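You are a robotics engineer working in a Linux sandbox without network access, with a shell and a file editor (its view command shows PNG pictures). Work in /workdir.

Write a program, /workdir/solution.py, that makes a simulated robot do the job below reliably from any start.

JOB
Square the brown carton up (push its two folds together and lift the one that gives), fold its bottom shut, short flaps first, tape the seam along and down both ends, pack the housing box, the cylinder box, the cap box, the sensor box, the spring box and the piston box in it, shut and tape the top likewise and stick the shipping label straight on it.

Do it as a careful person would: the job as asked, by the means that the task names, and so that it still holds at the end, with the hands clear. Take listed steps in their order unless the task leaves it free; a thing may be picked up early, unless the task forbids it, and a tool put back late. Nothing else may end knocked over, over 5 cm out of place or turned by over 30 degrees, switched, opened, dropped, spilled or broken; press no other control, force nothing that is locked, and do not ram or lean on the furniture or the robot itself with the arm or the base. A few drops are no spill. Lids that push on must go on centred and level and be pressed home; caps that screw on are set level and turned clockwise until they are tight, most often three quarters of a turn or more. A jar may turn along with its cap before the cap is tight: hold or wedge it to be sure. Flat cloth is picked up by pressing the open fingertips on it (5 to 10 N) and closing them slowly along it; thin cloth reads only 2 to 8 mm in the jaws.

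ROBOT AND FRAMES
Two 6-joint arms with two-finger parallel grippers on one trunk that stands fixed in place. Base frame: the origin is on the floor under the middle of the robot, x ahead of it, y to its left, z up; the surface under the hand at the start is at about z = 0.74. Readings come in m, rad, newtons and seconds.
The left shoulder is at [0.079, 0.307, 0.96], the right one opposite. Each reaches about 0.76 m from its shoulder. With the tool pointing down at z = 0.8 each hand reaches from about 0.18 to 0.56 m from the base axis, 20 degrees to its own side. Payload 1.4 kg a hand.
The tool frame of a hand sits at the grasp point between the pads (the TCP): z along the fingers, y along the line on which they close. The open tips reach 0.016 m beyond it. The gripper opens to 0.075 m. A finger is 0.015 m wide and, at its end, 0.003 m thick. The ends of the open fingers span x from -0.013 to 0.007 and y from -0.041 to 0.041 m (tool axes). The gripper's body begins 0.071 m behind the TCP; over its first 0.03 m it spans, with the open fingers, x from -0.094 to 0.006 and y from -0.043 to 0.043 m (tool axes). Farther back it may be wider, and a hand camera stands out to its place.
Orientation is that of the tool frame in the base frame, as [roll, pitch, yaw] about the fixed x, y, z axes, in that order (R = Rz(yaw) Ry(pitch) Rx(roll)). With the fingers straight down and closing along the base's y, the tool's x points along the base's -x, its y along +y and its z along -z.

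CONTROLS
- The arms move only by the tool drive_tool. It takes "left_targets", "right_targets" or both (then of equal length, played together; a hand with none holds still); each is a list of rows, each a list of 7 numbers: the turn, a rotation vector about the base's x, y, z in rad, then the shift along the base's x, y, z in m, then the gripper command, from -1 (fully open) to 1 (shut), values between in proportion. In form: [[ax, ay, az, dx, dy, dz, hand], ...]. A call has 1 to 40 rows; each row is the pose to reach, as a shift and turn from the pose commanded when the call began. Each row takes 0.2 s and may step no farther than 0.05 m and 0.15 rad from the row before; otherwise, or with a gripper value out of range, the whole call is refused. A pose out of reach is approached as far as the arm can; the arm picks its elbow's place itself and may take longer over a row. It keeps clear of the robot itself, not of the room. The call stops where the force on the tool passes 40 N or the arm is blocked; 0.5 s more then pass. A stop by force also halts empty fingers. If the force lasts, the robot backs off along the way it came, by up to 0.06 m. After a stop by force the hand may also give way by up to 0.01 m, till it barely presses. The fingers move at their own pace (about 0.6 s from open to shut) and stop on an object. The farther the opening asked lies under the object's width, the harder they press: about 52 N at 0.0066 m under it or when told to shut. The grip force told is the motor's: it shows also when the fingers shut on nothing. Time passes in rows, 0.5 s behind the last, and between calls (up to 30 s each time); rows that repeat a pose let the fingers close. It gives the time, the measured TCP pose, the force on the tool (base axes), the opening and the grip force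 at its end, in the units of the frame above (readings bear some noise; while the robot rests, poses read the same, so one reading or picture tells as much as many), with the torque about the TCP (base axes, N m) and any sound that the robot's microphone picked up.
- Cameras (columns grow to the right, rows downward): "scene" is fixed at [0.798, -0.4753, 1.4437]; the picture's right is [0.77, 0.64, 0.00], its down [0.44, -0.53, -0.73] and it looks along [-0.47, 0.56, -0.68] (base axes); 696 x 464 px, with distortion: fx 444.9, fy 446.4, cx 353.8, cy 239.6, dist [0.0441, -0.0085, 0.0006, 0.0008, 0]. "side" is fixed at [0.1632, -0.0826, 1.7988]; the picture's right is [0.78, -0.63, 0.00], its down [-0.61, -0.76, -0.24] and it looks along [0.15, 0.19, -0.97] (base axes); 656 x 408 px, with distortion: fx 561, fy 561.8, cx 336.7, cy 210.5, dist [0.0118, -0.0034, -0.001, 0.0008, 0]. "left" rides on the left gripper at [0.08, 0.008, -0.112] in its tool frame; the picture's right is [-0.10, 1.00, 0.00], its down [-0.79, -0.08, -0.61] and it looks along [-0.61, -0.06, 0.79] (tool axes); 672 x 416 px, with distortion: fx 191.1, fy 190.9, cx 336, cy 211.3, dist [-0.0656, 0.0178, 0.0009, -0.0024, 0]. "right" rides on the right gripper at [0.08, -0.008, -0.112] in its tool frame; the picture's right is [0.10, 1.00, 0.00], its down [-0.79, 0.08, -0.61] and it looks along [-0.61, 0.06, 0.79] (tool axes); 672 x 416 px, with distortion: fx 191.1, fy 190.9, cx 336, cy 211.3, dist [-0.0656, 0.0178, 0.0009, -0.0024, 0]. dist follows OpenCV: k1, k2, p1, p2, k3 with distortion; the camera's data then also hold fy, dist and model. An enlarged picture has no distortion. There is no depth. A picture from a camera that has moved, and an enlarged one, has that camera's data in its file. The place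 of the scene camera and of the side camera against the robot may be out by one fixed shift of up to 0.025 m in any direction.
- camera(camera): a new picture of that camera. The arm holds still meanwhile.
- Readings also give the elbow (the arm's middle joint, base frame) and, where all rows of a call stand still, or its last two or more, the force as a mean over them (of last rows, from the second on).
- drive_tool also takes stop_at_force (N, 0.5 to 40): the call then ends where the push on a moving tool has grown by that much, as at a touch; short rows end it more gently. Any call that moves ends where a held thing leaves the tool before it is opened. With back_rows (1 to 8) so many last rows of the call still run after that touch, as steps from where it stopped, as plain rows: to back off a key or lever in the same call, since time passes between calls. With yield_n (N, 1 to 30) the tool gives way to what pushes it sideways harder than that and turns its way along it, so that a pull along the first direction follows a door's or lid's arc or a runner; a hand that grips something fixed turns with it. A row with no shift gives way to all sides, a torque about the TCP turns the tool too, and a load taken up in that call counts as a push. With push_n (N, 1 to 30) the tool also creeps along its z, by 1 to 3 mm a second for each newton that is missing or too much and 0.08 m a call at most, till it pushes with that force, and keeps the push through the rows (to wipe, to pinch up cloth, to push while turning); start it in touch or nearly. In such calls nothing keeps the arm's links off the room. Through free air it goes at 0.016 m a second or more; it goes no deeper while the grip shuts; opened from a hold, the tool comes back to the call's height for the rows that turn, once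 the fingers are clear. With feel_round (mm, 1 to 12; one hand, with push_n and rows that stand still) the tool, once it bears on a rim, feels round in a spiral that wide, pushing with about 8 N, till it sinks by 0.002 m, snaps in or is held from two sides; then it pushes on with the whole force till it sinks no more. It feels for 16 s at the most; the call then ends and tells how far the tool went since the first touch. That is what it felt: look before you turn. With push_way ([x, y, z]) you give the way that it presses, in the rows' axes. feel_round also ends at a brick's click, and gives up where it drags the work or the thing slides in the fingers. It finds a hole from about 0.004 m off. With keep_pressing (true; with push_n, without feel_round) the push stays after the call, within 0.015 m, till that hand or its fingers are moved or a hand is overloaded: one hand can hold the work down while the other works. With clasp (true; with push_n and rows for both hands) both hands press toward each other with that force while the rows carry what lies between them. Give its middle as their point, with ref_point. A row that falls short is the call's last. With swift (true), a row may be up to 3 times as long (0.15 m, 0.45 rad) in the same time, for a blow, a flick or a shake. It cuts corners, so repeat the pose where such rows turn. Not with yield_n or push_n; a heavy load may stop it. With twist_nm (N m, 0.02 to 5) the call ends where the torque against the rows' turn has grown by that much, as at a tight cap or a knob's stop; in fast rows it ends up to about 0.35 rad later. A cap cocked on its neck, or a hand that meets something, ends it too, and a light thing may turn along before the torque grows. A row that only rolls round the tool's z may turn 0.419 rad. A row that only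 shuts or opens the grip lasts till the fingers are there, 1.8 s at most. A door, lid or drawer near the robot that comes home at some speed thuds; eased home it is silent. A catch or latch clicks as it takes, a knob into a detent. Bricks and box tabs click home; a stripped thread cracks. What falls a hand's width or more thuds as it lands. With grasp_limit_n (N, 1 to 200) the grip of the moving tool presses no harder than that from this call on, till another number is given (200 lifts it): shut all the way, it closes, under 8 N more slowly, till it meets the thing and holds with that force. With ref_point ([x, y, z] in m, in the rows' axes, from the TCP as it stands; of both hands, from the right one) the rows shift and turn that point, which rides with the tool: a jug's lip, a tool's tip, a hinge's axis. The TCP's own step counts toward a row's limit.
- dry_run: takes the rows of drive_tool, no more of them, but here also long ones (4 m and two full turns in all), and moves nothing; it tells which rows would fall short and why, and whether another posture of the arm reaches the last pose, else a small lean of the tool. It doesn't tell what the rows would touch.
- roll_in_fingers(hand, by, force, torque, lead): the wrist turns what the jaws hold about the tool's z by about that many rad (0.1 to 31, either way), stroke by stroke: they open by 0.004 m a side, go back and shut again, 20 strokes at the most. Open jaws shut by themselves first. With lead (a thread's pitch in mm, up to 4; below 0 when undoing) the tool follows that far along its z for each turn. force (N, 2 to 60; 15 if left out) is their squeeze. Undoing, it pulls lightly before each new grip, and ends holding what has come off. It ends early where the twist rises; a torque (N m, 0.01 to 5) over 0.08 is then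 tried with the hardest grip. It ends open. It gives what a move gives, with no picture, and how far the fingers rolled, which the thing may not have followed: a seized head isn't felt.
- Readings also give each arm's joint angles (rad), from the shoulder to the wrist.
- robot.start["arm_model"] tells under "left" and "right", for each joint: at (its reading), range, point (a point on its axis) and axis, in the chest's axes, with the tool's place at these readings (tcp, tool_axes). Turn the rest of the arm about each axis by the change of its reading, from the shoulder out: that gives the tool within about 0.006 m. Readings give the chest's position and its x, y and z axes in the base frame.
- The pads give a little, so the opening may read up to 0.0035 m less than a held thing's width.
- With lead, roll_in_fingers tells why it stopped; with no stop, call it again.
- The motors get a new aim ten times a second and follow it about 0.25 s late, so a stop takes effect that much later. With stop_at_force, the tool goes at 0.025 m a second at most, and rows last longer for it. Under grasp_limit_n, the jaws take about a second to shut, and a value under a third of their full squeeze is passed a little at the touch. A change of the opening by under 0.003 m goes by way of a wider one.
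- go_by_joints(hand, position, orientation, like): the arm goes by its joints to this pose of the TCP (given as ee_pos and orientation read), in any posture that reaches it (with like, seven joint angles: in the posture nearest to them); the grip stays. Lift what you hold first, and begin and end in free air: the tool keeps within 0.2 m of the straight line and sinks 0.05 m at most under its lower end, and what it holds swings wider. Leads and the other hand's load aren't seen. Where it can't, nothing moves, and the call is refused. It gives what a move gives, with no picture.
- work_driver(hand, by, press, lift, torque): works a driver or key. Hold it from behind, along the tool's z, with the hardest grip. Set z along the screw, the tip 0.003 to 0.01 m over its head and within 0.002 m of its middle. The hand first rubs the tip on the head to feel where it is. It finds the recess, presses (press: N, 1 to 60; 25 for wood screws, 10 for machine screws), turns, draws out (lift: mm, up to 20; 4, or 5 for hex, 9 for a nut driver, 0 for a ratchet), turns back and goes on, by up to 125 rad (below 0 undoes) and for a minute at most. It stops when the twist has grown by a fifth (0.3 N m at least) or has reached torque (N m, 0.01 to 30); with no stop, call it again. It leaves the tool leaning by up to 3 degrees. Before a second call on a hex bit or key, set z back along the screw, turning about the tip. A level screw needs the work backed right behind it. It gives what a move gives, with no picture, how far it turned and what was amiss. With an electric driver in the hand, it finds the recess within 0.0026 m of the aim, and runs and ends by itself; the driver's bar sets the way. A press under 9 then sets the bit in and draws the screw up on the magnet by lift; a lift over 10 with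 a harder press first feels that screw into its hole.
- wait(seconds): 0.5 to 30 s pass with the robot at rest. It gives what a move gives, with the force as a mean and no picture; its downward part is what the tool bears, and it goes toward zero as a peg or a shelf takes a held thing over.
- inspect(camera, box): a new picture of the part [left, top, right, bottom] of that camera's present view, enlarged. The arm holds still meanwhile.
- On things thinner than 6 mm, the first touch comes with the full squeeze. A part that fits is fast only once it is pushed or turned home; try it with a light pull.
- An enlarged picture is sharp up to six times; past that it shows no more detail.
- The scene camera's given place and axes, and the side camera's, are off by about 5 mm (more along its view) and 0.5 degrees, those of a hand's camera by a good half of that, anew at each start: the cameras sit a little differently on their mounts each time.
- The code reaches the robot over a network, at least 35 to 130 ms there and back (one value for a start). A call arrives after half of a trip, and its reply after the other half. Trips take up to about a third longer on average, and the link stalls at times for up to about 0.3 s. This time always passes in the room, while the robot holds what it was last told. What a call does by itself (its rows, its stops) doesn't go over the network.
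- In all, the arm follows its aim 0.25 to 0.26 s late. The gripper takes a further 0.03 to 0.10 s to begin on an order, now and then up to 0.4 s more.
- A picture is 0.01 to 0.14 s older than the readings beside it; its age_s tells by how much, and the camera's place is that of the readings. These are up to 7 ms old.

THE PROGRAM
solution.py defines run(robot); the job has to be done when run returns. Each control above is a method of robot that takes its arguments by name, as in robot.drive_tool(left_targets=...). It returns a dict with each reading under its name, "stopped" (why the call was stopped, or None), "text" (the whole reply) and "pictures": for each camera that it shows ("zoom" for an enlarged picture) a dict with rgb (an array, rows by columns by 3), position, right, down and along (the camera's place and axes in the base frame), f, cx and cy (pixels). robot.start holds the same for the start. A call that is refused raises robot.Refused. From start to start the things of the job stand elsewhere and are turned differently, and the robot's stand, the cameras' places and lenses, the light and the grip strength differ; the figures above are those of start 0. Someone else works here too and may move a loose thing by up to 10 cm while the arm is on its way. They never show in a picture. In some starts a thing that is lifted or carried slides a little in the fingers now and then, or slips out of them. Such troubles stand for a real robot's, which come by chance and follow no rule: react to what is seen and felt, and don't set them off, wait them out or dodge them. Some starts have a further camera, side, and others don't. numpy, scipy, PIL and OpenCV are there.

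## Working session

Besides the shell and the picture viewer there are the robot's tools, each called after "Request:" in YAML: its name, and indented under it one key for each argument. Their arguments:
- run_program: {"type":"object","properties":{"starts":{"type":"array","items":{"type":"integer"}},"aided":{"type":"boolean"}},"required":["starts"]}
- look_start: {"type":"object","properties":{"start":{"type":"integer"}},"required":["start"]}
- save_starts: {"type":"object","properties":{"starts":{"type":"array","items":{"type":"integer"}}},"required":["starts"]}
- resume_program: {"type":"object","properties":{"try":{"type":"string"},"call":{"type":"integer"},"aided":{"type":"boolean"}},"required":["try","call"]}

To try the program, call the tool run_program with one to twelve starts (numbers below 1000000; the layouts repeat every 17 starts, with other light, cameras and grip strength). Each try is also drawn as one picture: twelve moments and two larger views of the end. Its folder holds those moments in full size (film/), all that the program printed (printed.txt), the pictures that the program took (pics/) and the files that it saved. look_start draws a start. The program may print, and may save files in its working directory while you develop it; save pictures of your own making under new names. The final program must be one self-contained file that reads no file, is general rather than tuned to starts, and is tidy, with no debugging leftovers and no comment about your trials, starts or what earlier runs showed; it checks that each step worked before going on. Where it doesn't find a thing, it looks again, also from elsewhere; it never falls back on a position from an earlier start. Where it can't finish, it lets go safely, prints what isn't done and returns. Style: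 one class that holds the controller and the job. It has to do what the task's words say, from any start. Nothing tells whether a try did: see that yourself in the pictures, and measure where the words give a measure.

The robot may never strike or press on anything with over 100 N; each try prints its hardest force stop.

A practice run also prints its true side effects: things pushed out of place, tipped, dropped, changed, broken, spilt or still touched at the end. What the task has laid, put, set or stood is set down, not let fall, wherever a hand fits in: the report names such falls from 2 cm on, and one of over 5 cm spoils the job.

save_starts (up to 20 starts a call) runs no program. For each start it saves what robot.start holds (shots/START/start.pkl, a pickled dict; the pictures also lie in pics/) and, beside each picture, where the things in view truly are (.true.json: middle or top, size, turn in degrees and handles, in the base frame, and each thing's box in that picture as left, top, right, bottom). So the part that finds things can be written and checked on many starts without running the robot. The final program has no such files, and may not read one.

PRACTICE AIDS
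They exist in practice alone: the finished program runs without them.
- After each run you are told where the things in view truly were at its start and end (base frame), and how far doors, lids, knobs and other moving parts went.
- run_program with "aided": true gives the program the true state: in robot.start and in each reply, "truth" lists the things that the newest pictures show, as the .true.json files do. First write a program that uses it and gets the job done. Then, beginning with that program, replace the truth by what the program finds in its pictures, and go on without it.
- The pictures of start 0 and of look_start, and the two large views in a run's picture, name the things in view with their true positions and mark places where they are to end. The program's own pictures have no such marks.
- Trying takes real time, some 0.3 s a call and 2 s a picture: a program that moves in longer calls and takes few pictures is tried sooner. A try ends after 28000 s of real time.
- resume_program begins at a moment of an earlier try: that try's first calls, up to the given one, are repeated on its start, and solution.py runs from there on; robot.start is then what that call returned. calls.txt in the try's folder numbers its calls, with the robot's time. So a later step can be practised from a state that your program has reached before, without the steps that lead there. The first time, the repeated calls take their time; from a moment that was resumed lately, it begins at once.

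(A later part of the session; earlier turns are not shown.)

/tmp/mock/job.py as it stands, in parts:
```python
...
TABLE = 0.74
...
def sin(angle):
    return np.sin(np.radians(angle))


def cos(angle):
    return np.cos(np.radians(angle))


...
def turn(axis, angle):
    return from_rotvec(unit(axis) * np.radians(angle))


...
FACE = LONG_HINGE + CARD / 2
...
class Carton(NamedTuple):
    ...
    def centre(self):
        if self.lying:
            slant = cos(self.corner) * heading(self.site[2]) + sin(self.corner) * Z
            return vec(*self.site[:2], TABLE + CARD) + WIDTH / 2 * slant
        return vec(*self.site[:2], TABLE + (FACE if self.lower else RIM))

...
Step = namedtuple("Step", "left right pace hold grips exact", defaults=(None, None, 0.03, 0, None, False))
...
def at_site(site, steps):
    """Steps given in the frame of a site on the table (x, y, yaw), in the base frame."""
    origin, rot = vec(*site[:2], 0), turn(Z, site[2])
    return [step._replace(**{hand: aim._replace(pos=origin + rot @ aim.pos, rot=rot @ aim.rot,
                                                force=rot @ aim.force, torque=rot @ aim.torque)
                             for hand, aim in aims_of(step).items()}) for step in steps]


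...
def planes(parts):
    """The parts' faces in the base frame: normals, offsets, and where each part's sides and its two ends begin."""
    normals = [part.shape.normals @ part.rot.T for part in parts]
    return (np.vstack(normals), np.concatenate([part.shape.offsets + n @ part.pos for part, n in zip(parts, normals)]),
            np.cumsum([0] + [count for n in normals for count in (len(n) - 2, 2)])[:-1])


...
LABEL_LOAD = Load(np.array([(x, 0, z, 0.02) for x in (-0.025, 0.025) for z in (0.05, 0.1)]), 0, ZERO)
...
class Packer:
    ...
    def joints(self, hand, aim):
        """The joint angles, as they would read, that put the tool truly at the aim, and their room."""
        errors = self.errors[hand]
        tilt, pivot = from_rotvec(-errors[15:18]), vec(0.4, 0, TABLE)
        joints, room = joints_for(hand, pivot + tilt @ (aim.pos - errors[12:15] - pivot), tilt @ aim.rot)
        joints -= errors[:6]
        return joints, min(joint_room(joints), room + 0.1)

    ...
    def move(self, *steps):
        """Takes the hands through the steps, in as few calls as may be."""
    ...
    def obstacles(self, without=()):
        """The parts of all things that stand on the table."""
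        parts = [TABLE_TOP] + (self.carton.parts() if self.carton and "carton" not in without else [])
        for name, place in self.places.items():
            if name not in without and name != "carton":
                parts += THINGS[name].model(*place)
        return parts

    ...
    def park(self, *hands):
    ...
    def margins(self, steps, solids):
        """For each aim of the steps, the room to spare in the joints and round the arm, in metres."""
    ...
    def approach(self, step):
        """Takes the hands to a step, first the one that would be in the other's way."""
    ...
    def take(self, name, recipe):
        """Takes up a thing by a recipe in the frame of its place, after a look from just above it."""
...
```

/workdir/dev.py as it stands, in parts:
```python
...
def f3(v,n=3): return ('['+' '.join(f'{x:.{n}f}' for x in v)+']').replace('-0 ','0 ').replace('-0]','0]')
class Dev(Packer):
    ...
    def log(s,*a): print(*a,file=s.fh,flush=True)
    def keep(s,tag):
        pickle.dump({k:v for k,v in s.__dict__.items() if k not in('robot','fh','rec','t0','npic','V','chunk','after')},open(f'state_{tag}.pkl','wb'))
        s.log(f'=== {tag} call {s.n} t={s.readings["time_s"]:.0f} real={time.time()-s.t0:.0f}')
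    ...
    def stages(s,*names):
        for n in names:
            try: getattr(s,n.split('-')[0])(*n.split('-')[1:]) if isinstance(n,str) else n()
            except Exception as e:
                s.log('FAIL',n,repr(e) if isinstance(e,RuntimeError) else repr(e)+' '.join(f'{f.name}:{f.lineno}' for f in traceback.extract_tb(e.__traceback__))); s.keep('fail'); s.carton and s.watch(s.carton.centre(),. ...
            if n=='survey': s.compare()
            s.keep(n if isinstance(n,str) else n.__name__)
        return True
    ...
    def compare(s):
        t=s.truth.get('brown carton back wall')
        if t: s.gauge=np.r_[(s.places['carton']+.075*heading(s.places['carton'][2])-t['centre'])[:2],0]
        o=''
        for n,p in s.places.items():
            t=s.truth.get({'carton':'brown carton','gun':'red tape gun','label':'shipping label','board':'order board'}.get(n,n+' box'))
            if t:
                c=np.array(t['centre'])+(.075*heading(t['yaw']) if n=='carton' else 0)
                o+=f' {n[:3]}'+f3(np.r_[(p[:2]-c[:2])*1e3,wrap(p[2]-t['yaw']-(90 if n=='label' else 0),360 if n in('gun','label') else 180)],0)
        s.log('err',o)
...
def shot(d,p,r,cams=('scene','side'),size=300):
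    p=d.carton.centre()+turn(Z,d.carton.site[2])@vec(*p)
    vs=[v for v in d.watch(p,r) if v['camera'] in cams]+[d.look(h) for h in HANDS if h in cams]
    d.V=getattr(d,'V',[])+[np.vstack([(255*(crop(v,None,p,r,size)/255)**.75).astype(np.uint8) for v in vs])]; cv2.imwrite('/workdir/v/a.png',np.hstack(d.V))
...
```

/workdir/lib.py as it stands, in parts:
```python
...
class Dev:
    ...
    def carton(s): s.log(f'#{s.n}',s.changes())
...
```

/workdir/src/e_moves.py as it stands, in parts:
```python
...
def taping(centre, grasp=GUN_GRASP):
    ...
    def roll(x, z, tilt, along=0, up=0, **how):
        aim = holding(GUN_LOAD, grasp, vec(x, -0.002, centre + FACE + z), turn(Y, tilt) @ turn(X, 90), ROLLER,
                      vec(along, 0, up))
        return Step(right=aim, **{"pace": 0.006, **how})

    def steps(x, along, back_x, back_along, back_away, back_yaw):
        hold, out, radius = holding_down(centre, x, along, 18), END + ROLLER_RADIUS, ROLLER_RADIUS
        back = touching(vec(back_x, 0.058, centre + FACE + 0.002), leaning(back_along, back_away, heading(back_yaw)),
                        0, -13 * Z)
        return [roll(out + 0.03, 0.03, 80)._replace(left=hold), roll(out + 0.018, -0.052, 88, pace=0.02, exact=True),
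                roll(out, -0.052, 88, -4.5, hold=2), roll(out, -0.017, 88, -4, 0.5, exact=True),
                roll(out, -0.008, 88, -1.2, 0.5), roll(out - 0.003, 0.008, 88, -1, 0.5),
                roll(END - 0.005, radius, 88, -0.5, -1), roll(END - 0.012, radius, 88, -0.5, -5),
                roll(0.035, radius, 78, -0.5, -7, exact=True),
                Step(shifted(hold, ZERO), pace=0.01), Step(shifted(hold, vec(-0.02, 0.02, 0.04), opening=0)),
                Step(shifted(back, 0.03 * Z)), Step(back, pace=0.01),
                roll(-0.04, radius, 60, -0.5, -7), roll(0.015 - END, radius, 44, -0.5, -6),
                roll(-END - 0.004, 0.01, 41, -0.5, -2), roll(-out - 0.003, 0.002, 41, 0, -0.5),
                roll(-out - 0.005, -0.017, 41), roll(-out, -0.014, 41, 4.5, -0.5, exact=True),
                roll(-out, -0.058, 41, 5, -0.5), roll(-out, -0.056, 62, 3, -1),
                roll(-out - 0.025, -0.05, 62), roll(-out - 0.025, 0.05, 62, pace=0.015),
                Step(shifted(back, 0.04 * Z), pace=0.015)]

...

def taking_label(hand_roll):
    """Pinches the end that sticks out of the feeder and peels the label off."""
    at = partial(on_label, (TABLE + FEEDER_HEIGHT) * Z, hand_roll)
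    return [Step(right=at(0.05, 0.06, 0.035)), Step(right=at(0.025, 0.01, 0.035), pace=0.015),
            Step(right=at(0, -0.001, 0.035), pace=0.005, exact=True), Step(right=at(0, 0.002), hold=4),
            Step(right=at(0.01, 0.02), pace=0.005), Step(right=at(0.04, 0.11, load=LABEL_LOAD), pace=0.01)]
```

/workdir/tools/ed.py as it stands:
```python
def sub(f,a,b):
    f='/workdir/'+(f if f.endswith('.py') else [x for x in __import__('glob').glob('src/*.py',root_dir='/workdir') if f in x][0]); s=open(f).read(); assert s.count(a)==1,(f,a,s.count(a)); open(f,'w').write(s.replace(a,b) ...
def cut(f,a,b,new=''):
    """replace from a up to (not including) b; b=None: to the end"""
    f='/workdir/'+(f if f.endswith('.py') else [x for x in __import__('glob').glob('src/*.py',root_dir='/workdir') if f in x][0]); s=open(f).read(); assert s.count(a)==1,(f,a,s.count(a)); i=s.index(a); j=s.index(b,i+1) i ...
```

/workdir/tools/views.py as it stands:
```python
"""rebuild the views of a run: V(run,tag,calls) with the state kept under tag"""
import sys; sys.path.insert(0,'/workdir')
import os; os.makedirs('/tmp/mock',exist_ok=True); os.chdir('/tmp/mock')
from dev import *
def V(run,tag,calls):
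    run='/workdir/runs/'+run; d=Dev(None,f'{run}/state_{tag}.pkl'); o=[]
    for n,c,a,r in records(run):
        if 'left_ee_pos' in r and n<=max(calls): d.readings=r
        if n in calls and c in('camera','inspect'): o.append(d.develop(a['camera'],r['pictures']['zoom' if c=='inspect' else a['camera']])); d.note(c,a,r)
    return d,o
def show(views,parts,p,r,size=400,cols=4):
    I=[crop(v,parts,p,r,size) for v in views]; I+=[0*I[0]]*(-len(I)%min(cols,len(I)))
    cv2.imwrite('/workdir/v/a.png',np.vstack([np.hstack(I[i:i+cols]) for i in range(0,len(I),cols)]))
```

```bash
cd /workdir; cut -c1-150 runs/070*/log.txt
```

```text
#371  tilt81 ax[-1 0] aim[155 -2 30] is[151 -3 28] true-est[-2 0 -1]
   grasp [-3.5 0.7 1.9] [-0.7 1.5 0.6] 0.87
#375  tilt89 ax[0 0] aim[142 -2 -52] is[138 -3 -53] true-est[-1 1 0]
#376  tilt88 ax[0 0] aim[146 -1 -51] is[146 0 -50] true-est[-2 1 -1]
#377  tilt88 ax[0 0] aim[144 -3 -52] is[143 -2 -54] true-est[-1 1 -1]
#378  tilt88 ax[0 0] aim[143 -3 -51] is[142 -3 -53] true-est[-1 1 -1]
#379  tilt89 ax[0 0] aim[132 -2 -51] is[125 -4 -52] true-est[2 -1 0]
#380 rip tilt88 ax[0 0] aim[125 -2 -52] is[122 -1 -52] true-est[4 -1 0]
#381 snap, rip, rip tilt88 ax[0 0] aim[125 -2 -17] is[122 0 -16] true-est[4 0 0]
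#382  tilt88 ax[1 -1] aim[124 -4 -17] is[122 0 -15] true-est[3 0 0]
#383  tilt88 ax[1 -1] aim[124 -5 -18] is[122 0 -14] true-est[3 0 0]
#384  tilt88 ax[1 -1] aim[124 -6 -20] is[122 0 -17] true-est[3 0 0]
#385  tilt88 ax[1 0] aim[125 -2 -8] is[125 0 -7] true-est[2 0 0]
#386 rip tilt88 ax[0 0] aim[106 -2 11] is[109 -3 12] true-est[2 0 0]
#387  tilt85 ax[0 0] aim[87 -2 10] is[89 -2 11] true-est[2 1 1]
#388 rip tilt82 ax[0 0] aim[61 -2 10] is[63 -2 10] true-est[2 1 2]
#389 rip tilt78 ax[0 0] aim[35 -2 11] is[37 -4 9] true-est[1 1 2]
#390  tilt78 ax[0 0] aim[33 -1 11] is[36 -3 9] true-est[2 1 3]
#391  tilt78 ax[0 0] aim[33 -1 11] is[36 -3 9] true-est[2 1 3]
#392  tilt78 ax[0 0] aim[33 -1 11] is[36 -3 9] true-est[2 2 3]
#393  tilt78 ax[0 0] aim[33 -1 11] is[35 -3 9] true-est[2 2 3]
#394  tilt78 ax[0 0] aim[33 -1 11] is[35 -3 9] true-est[2 2 3]
#395  tilt78 ax[0 0] aim[33 -1 11] is[35 -3 9] true-est[2 2 3]
#396  tilt78 ax[0 0] aim[33 -1 11] is[35 -3 9] true-est[2 2 3]
#397 rip tilt75 ax[0 0] aim[20 -1 10] is[21 -3 9] true-est[2 1 3]
#398 rip tilt69 ax[0 0] aim[-3 -1 9] is[-3 -2 8] true-est[1 2 3]
#399 rip, rip tilt64 ax[0 0] aim[-26 -2 10] is[-28 -4 8] true-est[2 2 4]
#400 rip tilt58 ax[0 0] aim[-49 -2 10] is[-48 -3 7] true-est[1 2 4]
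#401 rip tilt52 ax[0 0] aim[-70 -2 9] is[-70 -2 7] true-est[1 3 4]
#402 rip tilt48 ax[0 0] aim[-86 -2 10] is[-87 -2 7] true-est[0 2 4]
#403 rip tilt44 ax[1 0] aim[-113 -2 10] is[-124 0 -1] true-est[-1 3 3]
#404  tilt40 ax[0 0] aim[-128 -2 -16] is[-123 -4 -15] true-est[-4 3 2]
#405 rip tilt40 ax[0 0] aim[-124 -2 -14] is[-120 -4 -13] true-est[-4 3 2]
#406  tilt41 ax[0 0] aim[-125 0 -15] is[-120 -3 -15] true-est[-4 3 2]
#407 rip, snap, rip tilt40 ax[0 0] aim[-125 -2 -53] is[-120 -5 -53] true-est[-4 2 2]
#408 snap tilt52 ax[1 0] aim[-123 -2 -60] is[-122 -4 -61] true-est[-4 2 1]
#409  tilt61 ax[0 0] aim[-130 -2 -55] is[-128 -1 -54] true-est[-3 2 2]
#410  tilt62 ax[0 0] aim[-149 -2 -50] is[-150 -2 -51] true-est[0 3 2]
#411  tilt62 ax[0 0] aim[-149 -2 50] is[-150 -1 51] true-est[-1 3 2]
#412  tilt62 ax[0 0] aim[-149 -2 50] is[-150 -1 51] true-est[-1 3 2]
#413  tilt62 ax[0 0] aim[-149 -2 50] is[-150 -1 51] true-est[-1 3 2]
=== tape call 413 t=1163 real=123
#416 approac R op21.6 gun[434 -462 837 -79 1]
#417 put_gun R gun[432 -462 769 -79 0]
=== put_gun_back call 417 t=1189 real=144
   fit4 0.81 [445 -158 -51] c92 [80 85 96 85] err[0 0 0 0]
[36 39 42 69 70 71 71 72 70 71 71 71 70 70 69 69 70 70 70 68 68 69 68 68 46 44 43]
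=== check_tape call 424 t=1208 real=159
FAIL <function run.<locals>.take_label at 0x7fa05b790ea0> AttributeError("'functools.partial' object has no attribute '__qualname__'")stages:73 take_l
=== fail call 424 t=1208 real=159
```

```bash
cd /workdir; grep -h "snap" runs/05[3-9]*/log.txt runs/060*/log.txt | cut -c1-170; python - <<'E'
import sys; sys.path.insert(0,'/workdir/tools')
from views import *
d,vs=V('070_start22','check_tape',range(419,425))
show(vs,None,d.carton.centre()+.02*Z,.15,500,2)
E
```

```text
#159 tape Re[-3 5 -2]F[-3 2 -5] op22.0 Le[0 9 -5]F[1 1 16] gun[260 32 1000 -42 89] !! heard: snap
#145 tape Re[-4 7 2] op21.7 Le[2 14 -7]F[0 4 8] gun[435 -126 1069 -40 90] !! heard: snap, rip
#153 tape Re[0 -4 -3]F[0 -2 -4] op21.7 Le[-2 9 -5]F[0 1 16] gun[271 15 1010 -44 89] !! heard: snap
#164 snap, rip tilt54 ax[-4 -8] aim[-146 -3 -60] is[-96 20 10] true-est[2 1 5]
#166 snap tilt62 ax[0 0] aim[50 -3 100] is[51 0 103] true-est[0 1 1]
#160 snap tilt62 ax[0 -1] aim[-145 -3 -60] is[-148 0 -58] true-est[-2 2 1]
#160 snap tilt80 ax[0 0] aim[200 -3 80] is[204 -3 79] true-est[0 1 -1]
#171 snap tilt62 ax[0 -1] aim[50 -3 100] is[51 1 102] true-est[-1 2 1]
#160 rip, snap tilt54 ax[0 0] aim[-123 -2 -60] is[-124 -2 -59] true-est[-4 3 0]
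```

View /workdir/v/a.png

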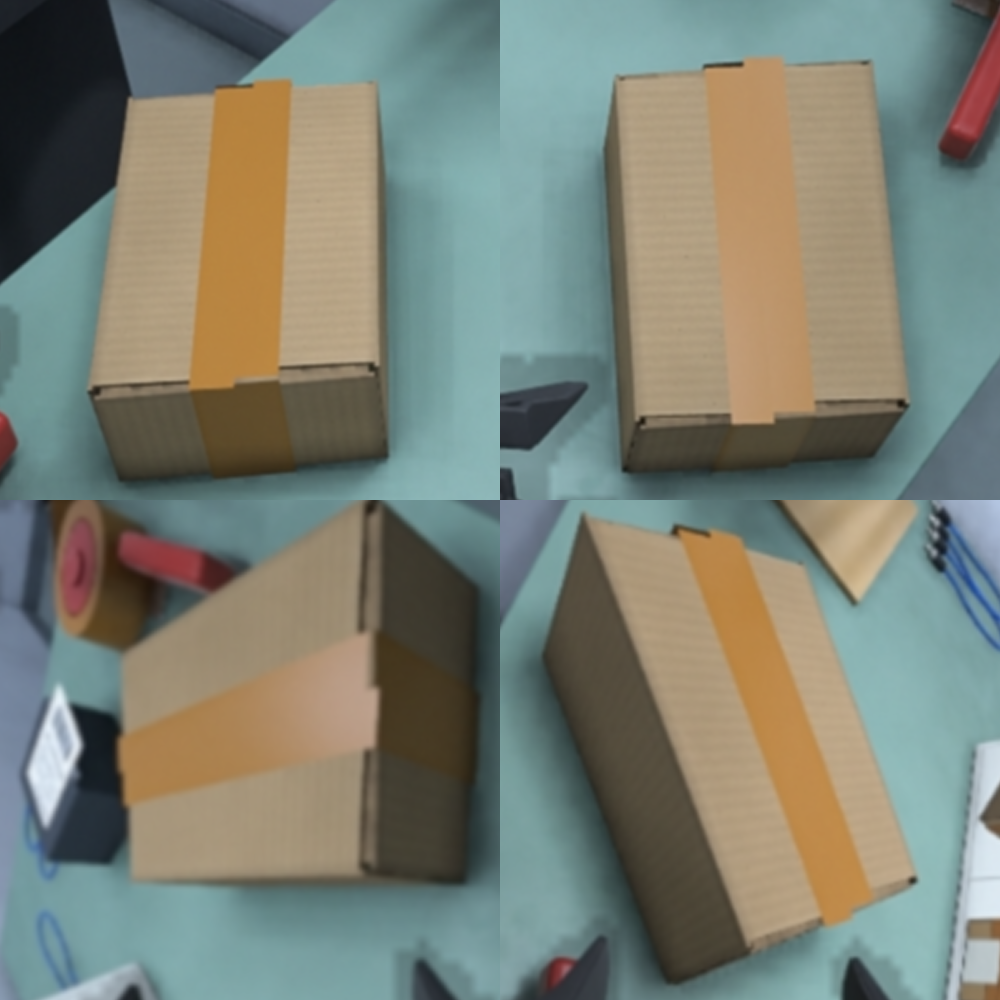

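```bash
cd /workdir; python - <<'E'
import sys; sys.path.insert(0,'/workdir/tools')
from ed import *
cut('e_moves','                roll(-0.04, radius, 60','                roll(-out - 0.025, -0.05, 62)','''                roll(-0.04, radius, 60, -0.5, -7), roll(0.02 - END, radius, 44, -0.5, -6),
                roll(0.004 - END, radius, 41, 0, -2.5), roll(-out - 0.003, 0.004, 39, 0, -0.5),
                roll(-out - 0.005, -0.015, 37), roll(-out, -0.013, 37, 4, -0.5, exact=True),
                roll(-out, -0.055, 37, 4.5, -0.5), roll(-out, -0.054, 62, 3, -1),
''')
cut('e_moves','def taking_label',None,'''def taking_label(hand_roll):
    """Pinches the end that sticks out of the feeder and peels the label off."""
    def steps():
        at = partial(on_label, (TABLE + FEEDER_HEIGHT) * Z, hand_roll)
        return [Step(right=at(0.05, 0.06, 0.035)), Step(right=at(0.025, 0.01, 0.035), pace=0.015),
                Step(right=at(0, -0.001, 0.035), pace=0.005, exact=True), Step(right=at(0, 0.002), hold=4),
                Step(right=at(0.01, 0.02), pace=0.005), Step(right=at(0.04, 0.11, load=LABEL_LOAD), pace=0.01)]

    return Recipe(steps, [])


''')
E
cat > /tmp/t3.py <<'E'
import sys; sys.path.insert(0,'/workdir/tools')
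from views import *
d=Dev(None,'/workdir/runs/070_start22/state_check_tape.pkl')
for hr in (-1,1):
    print(hr,'take',f3(np.array(d.margins(at_site(d.places['label'],taking_label(hr).steps()),planes(d.obstacles(['label']))))*1e3,0))
    for half in (0,180):
      for v in(-.03,.03):
        at=partial(on_label,(TABLE+2*FACE)*Z,hr)
        st=at_site(d.carton.site,at_site((0,v,half),[Step(right=at(-.03,.09)),Step(right=at(0,.003)),Step(right=at(.03,.01))]))
        print(hr,half,v,f3(np.array(d.margins(st,planes(d.obstacles(['carton']))))*1e3,0),f3(np.degrees(d.joints('right',st[1].right)[0]),0))
E
python /tmp/t3.py; sed -n 1,105p src/b_arm.py
```

```text
-1 take [42 37 42 3 42 4 42 4 42 17 42 90]
-1 0 -0.03 [26 145 41 95 26 77] [47 46 89 59 142 11]
-1 0 0.03 [8 168 23 114 8 121] [46 59 64 69 142 9]
-1 180 -0.03 [-58 139 -46 44 -79 58] [-7 68 51 109 54 116]
-1 180 0.03 [-116 82 -87 67 -93 61] [-2 86 14 125 50 121]
1 take [42 63 42 35 42 23 42 40 42 54 42 95]
1 0 -0.03 [-154 139 -123 83 -95 68] [49 31 115 50 142 -165]
1 0 0.03 [-159 169 -132 114 -108 112] [48 41 98 56 142 -168]
1 180 -0.03 [-110 78 -83 71 -89 64] [0 86 14 124 49 -57]
1 180 0.03 [-97 73 -73 77 -81 80] [4 86 14 121 46 -54]

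# ---------------------------------------------------------------- the arms

SIDE = {"left": -1, "right": 1}
OTHER = {"left": "right", "right": "left"}
SHOULDER = {"left": vec(0.06, 0.3, 0.96), "right": vec(0.06, -0.3, 0.96)}
JOINT_RANGE = np.array([[-2.583, 3.019], [-1.536, 2.059], [0.035, 3.054],
                        [-1.536, 1.536], [0.035, 3.107], [-2.059, 2.059]])
JOINT_STIFFNESS = vec(80, 80, 80, 10, 10, 10)
JOINT_GIVE = 0.21
JOINT_DRAG = vec(2.3, 6.3, 5.3, 3.5, 3.9, 4.0) / 1000
JOINT_LEVER = vec(0.4, 0.4, 0.35, 0.3, 0.3, 0.3)
UPPER_ARM, FOREARM, ELBOW_OFFSET, WRIST = 0.264, 0.245, 0.06, 0.074
WRIST_TO_TCP = vec(0.0441, 0, 0.1663)
TIP = vec(0, 0, 0.016)
CORNER = vec(0.007, 0, 0.016)
EYE = vec(0.08, 0, -0.112)
WIDE = 0.075
FINGERTIP = vec(0.004, 0.0388, 0.016)

Chain = namedtuple("Chain", "tcp rot points axes")


def chain(hand, joints):
    """Forward kinematics: the tool's pose, and a point on each joint's axis with that axis."""
    side = SIDE[hand]
    out = vec(np.cos(joints[0]), side * np.sin(joints[0]), 0)
    across = vec(-out[1], out[0], 0)
    upper, fore, wrist = (np.sin(a) * out + np.cos(a) * Z for a in np.cumsum(joints[1:4]))
    shoulder = SHOULDER[hand] + 0.02 * out
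    elbow = shoulder + UPPER_ARM * upper
    pitch = elbow + ELBOW_OFFSET * cross(fore, across) + FOREARM * fore
    yaw = pitch + WRIST * wrist
    under = cross(across, wrist)
    z = np.sin(joints[4]) * wrist + side * np.cos(joints[4]) * across
    x = np.cos(joints[5]) * under + side * np.sin(joints[5]) * cross(z, under)
    rot = np.column_stack([x, cross(z, x), z])
    return Chain(yaw + rot @ WRIST_TO_TCP, rot,
                 np.array([SHOULDER[hand], shoulder, elbow, pitch, yaw, yaw]),
                 np.array([side * Z, across, across, across, side * under, side * z]))


def joint_room(joints):
    return min((joints - JOINT_RANGE[:, 0]).min(), (JOINT_RANGE[:, 1] - joints).min())


def joints_for(hand, pos, rot):
    """Inverse kinematics: the joint angles, and their room to the nearest limit in radians."""
    side = SIDE[hand]
    wrist = pos - rot @ WRIST_TO_TCP - SHOULDER[hand]
    swing = np.arctan2(wrist[1], wrist[0])
    out = vec(np.cos(swing), np.sin(swing), 0)
    z = rot[:, 2]
    lateral = np.arcsin(np.clip(z[1] * out[0] - z[0] * out[1], -1, 1))
    pitch = np.arctan2(-z[2], z @ out)
    pitch += 2 * np.pi * (pitch < -1.5)
    ahead = np.hypot(wrist[0], wrist[1]) - 0.02 - WRIST * np.cos(pitch)
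    up = wrist[2] + WRIST * np.sin(pitch)
    fore, span = np.hypot(FOREARM, ELBOW_OFFSET), np.hypot(ahead, up)
    bend = np.arccos(np.clip((span ** 2 - UPPER_ARM ** 2 - fore ** 2) / (2 * UPPER_ARM * fore), -1, 1))
    lift = np.arctan2(ahead, up) - np.arctan2(fore * np.sin(bend), UPPER_ARM + fore * np.cos(bend))
    elbow = bend + np.arctan2(ELBOW_OFFSET, FOREARM)
    under = -np.sin(pitch) * out - np.cos(pitch) * Z
    roll = np.arctan2(cross(under, rot[:, 0]) @ z, under @ rot[:, 0])
    joints = vec(side * swing, lift, elbow, pitch - lift - elbow + np.pi / 2,
                 np.pi / 2 - side * lateral, side * roll)
    return joints, min(joint_room(joints), 8 * (UPPER_ARM + fore - span))


@lru_cache(None)
def hand_balls(opening):
    """The hand as balls (x, y, z, radius) in the tool frame; the last four are its camera."""
    balls = []
    for side in (1, -1):
        for x, z, r in ((0.003, 0.012, 0.004), (-0.005, 0.012, 0.004), (0.002, 0.001, 0.006),
                        (-0.013, 0.002, 0.006), (0, -0.013, 0.008), (-0.024, -0.011, 0.008),
                        (-0.003, -0.031, 0.011), (-0.022, -0.03, 0.011), (-0.04, -0.028, 0.01),
                        (-0.005, -0.056, 0.014), (-0.03, -0.055, 0.014), (-0.055, -0.05, 0.014),
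                        (-0.079, -0.058, 0.014)):
            balls.append((x, side * (opening / 2 + r - 0.002), z, r))
        balls += [(x, side * 0.026, -0.084, 0.018) for x in (-0.01, -0.033, -0.056, -0.079)]
    balls += [(-0.01, 0, -0.084, 0.018), (-0.079, 0, -0.088, 0.018)]
    balls += [(-0.044, 0, z, 0.034) for z in (-0.11, -0.138, -0.166)]
    balls += [(0.005, 0, -0.122, 0.01), (0.03, 0, -0.122, 0.01), (0.055, 0, -0.122, 0.01), (0.086, 0, -0.12, 0.019)]
    return np.array(balls)


def placed(balls, pos, rot):
    return np.column_stack([balls[:, :3] @ rot.T + pos, balls[:, 3]])


def link_balls(arm):
    """Upper arm, forearm and wrist as balls in the base frame; the last two are a motor that juts out."""
    _, shoulder, elbow, pitch, yaw, _ = arm.points
    fore = from_rotvec(arm.axes[1] * np.arctan2(ELBOW_OFFSET, FOREARM)) @ unit(pitch - elbow)
    shares, motor = np.arange(9)[:, None] / 8, cross(unit(yaw - pitch), arm.axes[3])
    centres = np.vstack([shoulder + shares * (elbow - shoulder), pitch - (1 - shares) * FOREARM * fore,
                         (pitch + yaw) / 2, yaw, yaw + 0.035 * motor, yaw + 0.07 * motor])
    return np.column_stack([centres, np.full(len(centres), 0.035)])


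def apart(balls, others):
    return (cdist(balls[:, :3], others[:, :3]) - balls[:, 3:] - others[:, 3]).min()
```

```bash
cd /workdir; cat > solution.py <<'E'
import sys; sys.path.insert(0,'/workdir')
from dev import *
def run(robot):
    d=Dev(robot,'/workdir/runs/070_start22/state_check_tape.pkl')
    def take_label(): p=d.take('label',taking_label(-1)); d.places['label']=p
    if not d.stages(take_label): return
    at=partial(on_label,(TABLE+2*FACE)*Z,-1)
    S=lambda *st: at_site(d.carton.site,at_site((0,-.03,0),st))
    def rep():
        shot(d,(0,-.03,FACE+.02),.1,('scene','left'),250); t=d.truth['shipping label']; C=turn(Z,-d.carton.site[2])
        d.log('  label',f3(C@(t['centre']+d.gauge-d.carton.centre()-FACE*Z)*1e3,0),round(t['yaw']+90-d.carton.site[2]),t['tilt'],'shipping label' in d.fresh)
    d.approach(S(Step(right=at(-.03,.1,load=LABEL_LOAD)))[0]); d.keep('over'); rep()
    for a in (45,30,15,3):
        d.move(*S(Step(right=at(.1*cos(a)-.1,.1*sin(a)),pace=.005))); rep()
    d.keep('down')
    d.move(*S(Step(right=at(0,.006,.012),hold=3))); rep()
    d.move(*S(Step(right=at(.03,.008,.012),pace=.004),Step(right=at(.05,.05,.012)))); rep()
E
```

```text
(no output)
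```

Request:
resume_program:
  try: "070_start22"
  call: 424
  aided: true

```text
start 22: the program crashed; ended at 1262 s after 47 calls; force stops 0; side effects: none; picture: runs/071_start22/film.png
truly, at the start (base frame, m): housing box middle [0.559, 0.381, 0.763], turned -103.0 degrees; brown carton inside top [0.429, 0.017, 0.818], turned -93.0 degrees; cylinder box middle [0.526, 0.255, 0.765], turned -108.0 degrees; cap box middle [0.482, 0.401, 0.766], turned -106.0 degrees; sensor box middle [0.449, 0.275, 0.761], turned -102.0 degrees; spring box middle [0.411, 0.42, 0.762], turned -101.0 degrees; piston box middle [0.378, 0.294, 0.763], turned -107.0 degrees; shipping label middle [0.593, -0.413, 0.815], turned -107.0 degrees; brown carton back bottom flap middle [0.376, -0.13, 0.751], turned to 0.0 degrees (shut 90.0, open 0.0); brown carton front bottom flap middle [0.385, 0.019, 0.742], turned to 0.0 degrees (shut 90.0, open 0.0); brown carton left bottom flap middle [0.391, 0.054, 0.748], turned to 0.0 degrees (shut 90.0, open 0.0); brown carton back wall middle [0.459, -0.135, 0.751], turned to 178.0 degrees (shut 90.0, open 0.0); brown carton left wall middle [0.47, 0.049, 0.748], turned to 2.0 degrees (shut 90.0, open 0.0); order board middle [0.46, 0.337, 0.744], turned -105.0 degrees; brown carton back top flap middle [0.543, -0.14, 0.751], turned to 0.0 degrees (shut 90.0, open 0.0); brown carton front top flap middle [0.552, 0.009, 0.742], turned to 0.0 degrees (shut 90.0, open 0.0)
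truly, at the end (base frame, m): brown carton middle [0.497, -0.106, 0.787], turned -51.0 degrees; shipping label middle [0.416, -0.178, 0.849], turned -141.0 degrees; brown carton left top flap middle [0.395, -0.098, 0.829], turned to 89.8 degrees (shut 90.0, open 0.0); brown carton back top flap middle [0.411, -0.183, 0.833], turned to 90.0 degrees (shut 90.0, open 0.0); brown carton front top flap middle [0.468, -0.13, 0.833], turned to 90.2 degrees (shut 90.0, open 0.0); brown carton left wall middle [0.37, -0.069, 0.787], turned to 87.5 degrees (shut 90.0, open 0.0); brown carton back wall middle [0.381, -0.206, 0.787], turned to 92.5 degrees (shut 90.0, open 0.0); brown carton right top flap middle [0.484, -0.215, 0.829], turned to 89.9 degrees (shut 90.0, open 0.0); brown carton right wall middle [0.509, -0.244, 0.787], turned to 87.5 degrees (shut 90.0, open 0.0); order board middle [0.46, 0.337, 0.744], turned -105.0 degrees; red tape gun middle [0.432, -0.462, 0.769], turned -79.0 degrees; label feeder middle [0.618, -0.421, 0.777], turned -107.0 degrees; carton leaflet middle [0.841, -0.063, 0.873], turned -94.0 degrees
truly, parts that move: brown carton back bottom flap turns from 90 (shut) to 0 (open) degrees: 0 at the start, 0 to 0 on the way, 0 at the end; brown carton front bottom flap turns from 90 (shut) to 0 (open) degrees: 0 at the start, 0 to 0 on the way, 0 at the end; brown carton left bottom flap turns from 90 (shut) to 0 (open) degrees: 0 at the start, 0 to 0 on the way, 0 at the end; brown carton back wall turns from 90 (shut) to 0 (open) degrees: 178 at the start, 92.5 to 178 on the way, 92.5 at the end; brown carton left wall turns from 90 (shut) to 0 (open) degrees: 2 at the start, 2 to 87.5 on the way, 87.5 at the end; brown carton back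 top flap turns from 90 (shut) to 0 (open) degrees: 0 at the start, 0 to 90.3 on the way, 90 at the end; brown carton front top flap turns from 90 (shut) to 0 (open) degrees: 0 at the start, 0 to 90.3 on the way, 90.2 at the end; brown carton left top flap turns from 90 (shut) to 0 (open) degrees: 90 at the start, 89.8 to 90 on the way, 89.8 at the end
^^^^^^^^^^^^^^^
  File "/workdir/dev.py", line 42, in drive
    for i in range(0,n,k): s.drive1({h:P[i:i+k] for h,P in steps.items()})
                           ~~~~~~~~^^^^^^^^^^^^^^^^^^^^^^^^^^^^^^^^^^^^^^^
  File "/workdir/dev.py", line 45, in drive1
    try: super().drive(steps)
         ~~~~~~~~~~~~~^^^^^^^
  File "/workdir/runs/071_start22/job.py", line 1252, in drive
    self.drive({hand: path[done:] for hand, path in paths.items()})
    ~~~~~~~~~~^^^^^^^^^^^^^^^^^^^^^^^^^^^^^^^^^^^^^^^^^^^^^^^^^^^^^
  File "/workdir/dev.py", line 42, in drive
    for i in range(0,n,k): s.drive1({h:P[i:i+k] for h,P in steps.items()})
                           ~~~~~~~~^^^^^^^^^^^^^^^^^^^^^^^^^^^^^^^^^^^^^^^
  File "/workdir/dev.py", line 45, in drive1
    try: super().drive(steps)
         ~~~~~~~~~~~~~^^^^^^^
  File "/workdir/runs/071_start22/job.py", line 1252, in drive
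    self.drive({hand: path[done:] for hand, path in paths.items()})
    ~~~~~~~~~~^^^^^^^^^^^^^^^^^^^^^^^^^^^^^^^^^^^^^^^^^^^^^^^^^^^^^
  File "/workdir/dev.py", line 42, in drive
    for i in range(0,n,k): s.drive1({h:P[i:i+k] for h,P in steps.items()})
                           ~~~~~~~~^^^^^^^^^^^^^^^^^^^^^^^^^^^^^^^^^^^^^^^
  File "/workdir/dev.py", line 45, in drive1
    try: super().drive(steps)
         ~~~~~~~~~~~~~^^^^^^^
  File "/workdir/runs/071_start22/job.py", line 1252, in drive
    self.drive({hand: path[done:] for hand, path in paths.items()})
    ~~~~~~~~~~^^^^^^^^^^^^^^^^^^^^^^^^^^^^^^^^^^^^^^^^^^^^^^^^^^^^^
  File "/workdir/dev.py", line 42, in drive
    for i in range(0,n,k): s.drive1({h:P[i:i+k] for h,P in steps.items()})
                           ~~~~~~~~^^^^^^^^^^^^^^^^^^^^^^^^^^^^^^^^^^^^^^^
  File "/workdir/dev.py", line 45, in drive1
    try: super().drive(steps)
         ~~~~~~~~~~~~~^^^^^^^
  File "/workdir/runs/071_start22/job.py", line 1252, in drive
    self.drive({hand: path[done:] for hand, path in paths.items()})
    ~~~~~~~~~~^^^^^^^^^^^^^^^^^^^^^^^^^^^^^^^^^^^^^^^^^^^^^^^^^^^^^
  File "/workdir/dev.py", line 42, in drive
    for i in range(0,n,k): s.drive1({h:P[i:i+k] for h,P in steps.items()})
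                           ~~~~~~~~^^^^^^^^^^^^^^^^^^^^^^^^^^^^^^^^^^^^^^^
  File "/workdir/dev.py", line 45, in drive1
    try: super().drive(steps)
         ~~~~~~~~~~~~~^^^^^^^
  File "/workdir/runs/071_start22/job.py", line 1250, in drive
    raise RuntimeError(f"the {hand} hand cannot reach where it should")
RuntimeError: the right hand cannot reach where it should
```

```bash
cd /workdir; cut -c1-150 runs/071*/log.txt
```

```text
   plan taking_ m3  0s
#430 take R 
#431 take R op0.4 label[542 -400 894 -106 47]
=== take_label call 431 t=1229 real=15
#432 approac RF[5 3 2] op0.4 label[513 -175 977 -133 57]
#433 approac R op0.4 label[427 -189 902 -141 48]
=== over call 433 t=1241 real=25
  label [15 -31 68] 0 48 True
#437 move R op0.4 label[427 -190 873 -141 45]
  label [16 -32 38] 0 45 True
#441 move R op0.4 label[423 -185 864 -141 31]
  label [10 -32 29] 0 31 True
#445 move R op0.4 label[419 -181 851 -141 15]
  label [4 -32 16] 0 16 True
#453 drive Re[2 -4 20] op0.4  !! right hand out of reach, approached as far as the arm can: row 1 (row 1: the arm would meet the other arm; short by 0
#453 drive Re[2 -4 20] op0.4  !! right hand out of reach, approached as far as the arm can: row 1 (row 1: the arm would meet the other arm; short by 0
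#453 drive Re[2 -4 20] op0.4  !! right hand out of reach, approached as far as the arm can: row 1 (row 1: the arm would meet the other arm; short by 0
#453 drive Re[2 -4 20] op0.4  !! right hand out of reach, approached as far as the arm can: row 1 (row 1: the arm would meet the other arm; short by 0
#453 move Re[2 -4 20] op0.4  !! right hand out of reach, approached as far as the arm can: row 1 (row 1: the arm would meet the other arm; short by 0.
  label [3 -32 16] 0 15 True
=== down call 456 t=1252 real=47
#460 drive Re[2 -4 19]  !! right hand out of reach, approached as far as the arm can: row 1 (row 1: the arm would meet the other arm; short by 0.018 m
#460 drive Re[2 -4 19]  !! right hand out of reach, approached as far as the arm can: row 1 (row 1: the arm would meet the other arm; short by 0.018 m
#460 drive Re[2 -4 19]  !! right hand out of reach, approached as far as the arm can: row 1 (row 1: the arm would meet the other arm; short by 0.018 m
#460 move Re[2 -4 19]  !! right hand out of reach, approached as far as the arm can: row 1 (row 1: the arm would meet the other arm; short by 0.018 m 
  label [1 -32 14] 0 7 True
#471 drive Re[34 -43 -25]  !! right hand out of reach, approached as far as the arm can: row 1 (row 1: the arm would meet the other arm; short by 0.03
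#471 drive Re[34 -43 -25]  !! right hand out of reach, approached as far as the arm can: row 1 (row 1: the arm would meet the other arm; short by 0.03
#471 drive Re[34 -43 -25]  !! right hand out of reach, approached as far as the arm can: row 1 (row 1: the arm would meet the other arm; short by 0.03
#471 drive Re[34 -43 -25]  !! right hand out of reach, approached as far as the arm can: row 1 (row 1: the arm would meet the other arm; short by 0.03
#471 drive Re[34 -43 -25]  !! right hand out of reach, approached as far as the arm can: row 1 (row 1: the arm would meet the other arm; short by 0.03
#471 drive Re[34 -43 -25]  !! right hand out of reach, approached as far as the arm can: row 1 (row 1: the arm would meet the other arm; short by 0.03
#471 drive Re[34 -43 -25]  !! right hand out of reach, approached as far as the arm can: row 1 (row 1: the arm would meet the other arm; short by 0.03
#471 move Re[34 -43 -25]  !! right hand out of reach, approached as far as the arm can: row 1 (row 1: the arm would meet the other arm; short by 0.034
```

View /workdir/v/a.png

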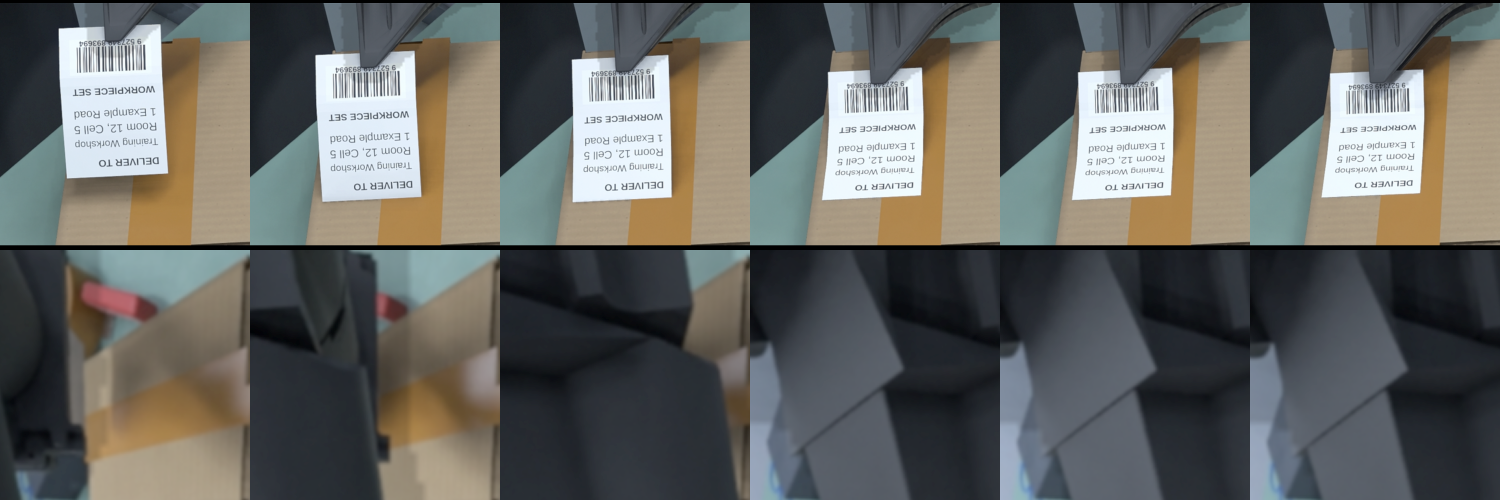

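```bash
cd /workdir; ls runs | tail -2
```

```text
070_start22
071_start22
```

```bash
cd /workdir; cat > solution.py <<'E'
import sys; sys.path.insert(0,'/workdir')
from dev import *
def run(robot):
    d=Dev(robot,'/workdir/runs/071_start22/state_take_label.pkl')
    at=partial(on_label,(TABLE+2*FACE)*Z,-1)
    S=lambda *st: at_site(d.carton.site,at_site((0,-.03,0),st))
    def rep():
        shot(d,(-.02,-.03,FACE+.01),.09,('scene','right'),250); t=d.truth['shipping label']; C=turn(Z,-d.carton.site[2])
        d.log('  label',f3(C@(t['centre']+d.gauge-d.carton.centre()-FACE*Z)*1e3,0),round(t['yaw']+90-d.carton.site[2]),t['tilt'],'shipping label' in d.fresh,t['size'])
    def lay():
        d.park('left')
        d.approach(S(Step(right=at(-.03,.1,load=LABEL_LOAD)))[0]); d.keep('over')
        d.move(*S(*(Step(right=at(.1*cos(a)-.1,.1*sin(a)),pace=.005) for a in (45,30,15,3)))); rep()
        d.keep('down')
        d.move(*S(Step(right=at(0,.006,.012),hold=3))); rep()
        d.move(*S(Step(right=at(.012,.006,.012),pace=.003))); rep()
        d.move(*S(Step(right=at(.03,.008,.012),pace=.003))); rep()
        d.move(*S(Step(right=at(.05,.05,.012)))); rep()
    d.stages(lay)
E
```

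```text
(no output)
```

Request:
resume_program:
  try: "071_start22"
  call: 431
  aided: true

```text
start 22: the program ran to its end; ended at 1260 s after 23 calls; force stops 0; side effects: none; picture: runs/072_start22/film.png
truly, at the start (base frame, m): housing box middle [0.559, 0.381, 0.763], turned -103.0 degrees; brown carton inside top [0.429, 0.017, 0.818], turned -93.0 degrees; cylinder box middle [0.526, 0.255, 0.765], turned -108.0 degrees; cap box middle [0.482, 0.401, 0.766], turned -106.0 degrees; sensor box middle [0.449, 0.275, 0.761], turned -102.0 degrees; spring box middle [0.411, 0.42, 0.762], turned -101.0 degrees; piston box middle [0.378, 0.294, 0.763], turned -107.0 degrees; shipping label middle [0.593, -0.413, 0.815], turned -107.0 degrees; brown carton back bottom flap middle [0.376, -0.13, 0.751], turned to 0.0 degrees (shut 90.0, open 0.0); brown carton front bottom flap middle [0.385, 0.019, 0.742], turned to 0.0 degrees (shut 90.0, open 0.0); brown carton left bottom flap middle [0.391, 0.054, 0.748], turned to 0.0 degrees (shut 90.0, open 0.0); brown carton back wall middle [0.459, -0.135, 0.751], turned to 178.0 degrees (shut 90.0, open 0.0); brown carton left wall middle [0.47, 0.049, 0.748], turned to 2.0 degrees (shut 90.0, open 0.0); order board middle [0.46, 0.337, 0.744], turned -105.0 degrees; brown carton back top flap middle [0.543, -0.14, 0.751], turned to 0.0 degrees (shut 90.0, open 0.0); brown carton front top flap middle [0.552, 0.009, 0.742], turned to 0.0 degrees (shut 90.0, open 0.0)
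truly, at the end (base frame, m): brown carton middle [0.498, -0.106, 0.787], turned -51.0 degrees; shipping label middle [0.415, -0.177, 0.835], turned -141.0 degrees; brown carton left top flap middle [0.395, -0.1, 0.829], turned to 89.9 degrees (shut 90.0, open 0.0); brown carton left wall middle [0.369, -0.071, 0.787], turned to 87.5 degrees (shut 90.0, open 0.0); brown carton back top flap middle [0.412, -0.184, 0.833], turned to 90.0 degrees (shut 90.0, open 0.0); brown carton front top flap middle [0.468, -0.131, 0.833], turned to 90.2 degrees (shut 90.0, open 0.0); brown carton back wall middle [0.383, -0.209, 0.787], turned to 92.5 degrees (shut 90.0, open 0.0); brown carton right top flap middle [0.486, -0.215, 0.829], turned to 89.9 degrees (shut 90.0, open 0.0); brown carton right wall middle [0.511, -0.244, 0.787], turned to 87.5 degrees (shut 90.0, open 0.0); order board middle [0.46, 0.337, 0.744], turned -105.0 degrees; red tape gun middle [0.432, -0.462, 0.769], turned -79.0 degrees; label feeder middle [0.618, -0.421, 0.777], turned -107.0 degrees
truly, parts that move: brown carton back bottom flap turns from 90 (shut) to 0 (open) degrees: 0 at the start, 0 to 0 on the way, 0 at the end; brown carton front bottom flap turns from 90 (shut) to 0 (open) degrees: 0 at the start, 0 to 0 on the way, 0 at the end; brown carton left bottom flap turns from 90 (shut) to 0 (open) degrees: 0 at the start, 0 to 0 on the way, 0 at the end; brown carton back wall turns from 90 (shut) to 0 (open) degrees: 178 at the start, 92.5 to 178 on the way, 92.5 at the end; brown carton left wall turns from 90 (shut) to 0 (open) degrees: 2 at the start, 2 to 87.5 on the way, 87.5 at the end; brown carton back top flap turns from 90 (shut) to 0 (open) degrees: 0 at the start, 0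 to 90.1 on the way, 90 at the end; brown carton front top flap turns from 90 (shut) to 0 (open) degrees: 0 at the start, 0 to 90.2 on the way, 90.2 at the end; brown carton right top flap turns from 90 (shut) to 0 (open) degrees: 89.9 at the start, 89.9 to 89.9 on the way, 89.9 at the end
```

```bash
cd /workdir; cut -c1-150 runs/072*/log.txt
```

```text
#433 approac RF[-4 -5 -1] op0.3 label[516 -158 928 -136 51]
#434 approac RF[-2 -6 0] op0.3 label[427 -191 901 -141 47]
=== over call 434 t=1247 real=19
#435 move Re[1 -3 8]F[0 0 4] op0.3 label[418 -180 846 -141 0]
  label [3 -32 11] 0 0 True [0.076, 0.114, 0.0]
=== down call 438 t=1253 real=29
#439 move Re[0 -3 5] label[416 -178 842 -141 0]
  label [0 -33 7] 0 0 True [0.076, 0.114, 0.0]
#443 move R label[415 -177 835 -141 0]
  label [-2 -33 0] 0 0 True [0.076, 0.114, 0.0]
#447 move R 
  label [-2 -33 0] 0 0 True [0.076, 0.114, 0.0]
#451 move RF[-1 -7 0] 
  label [-2 -33 0] 0 0 True [0.076, 0.114, 0.0]
=== lay call 454 t=1259 real=45
```

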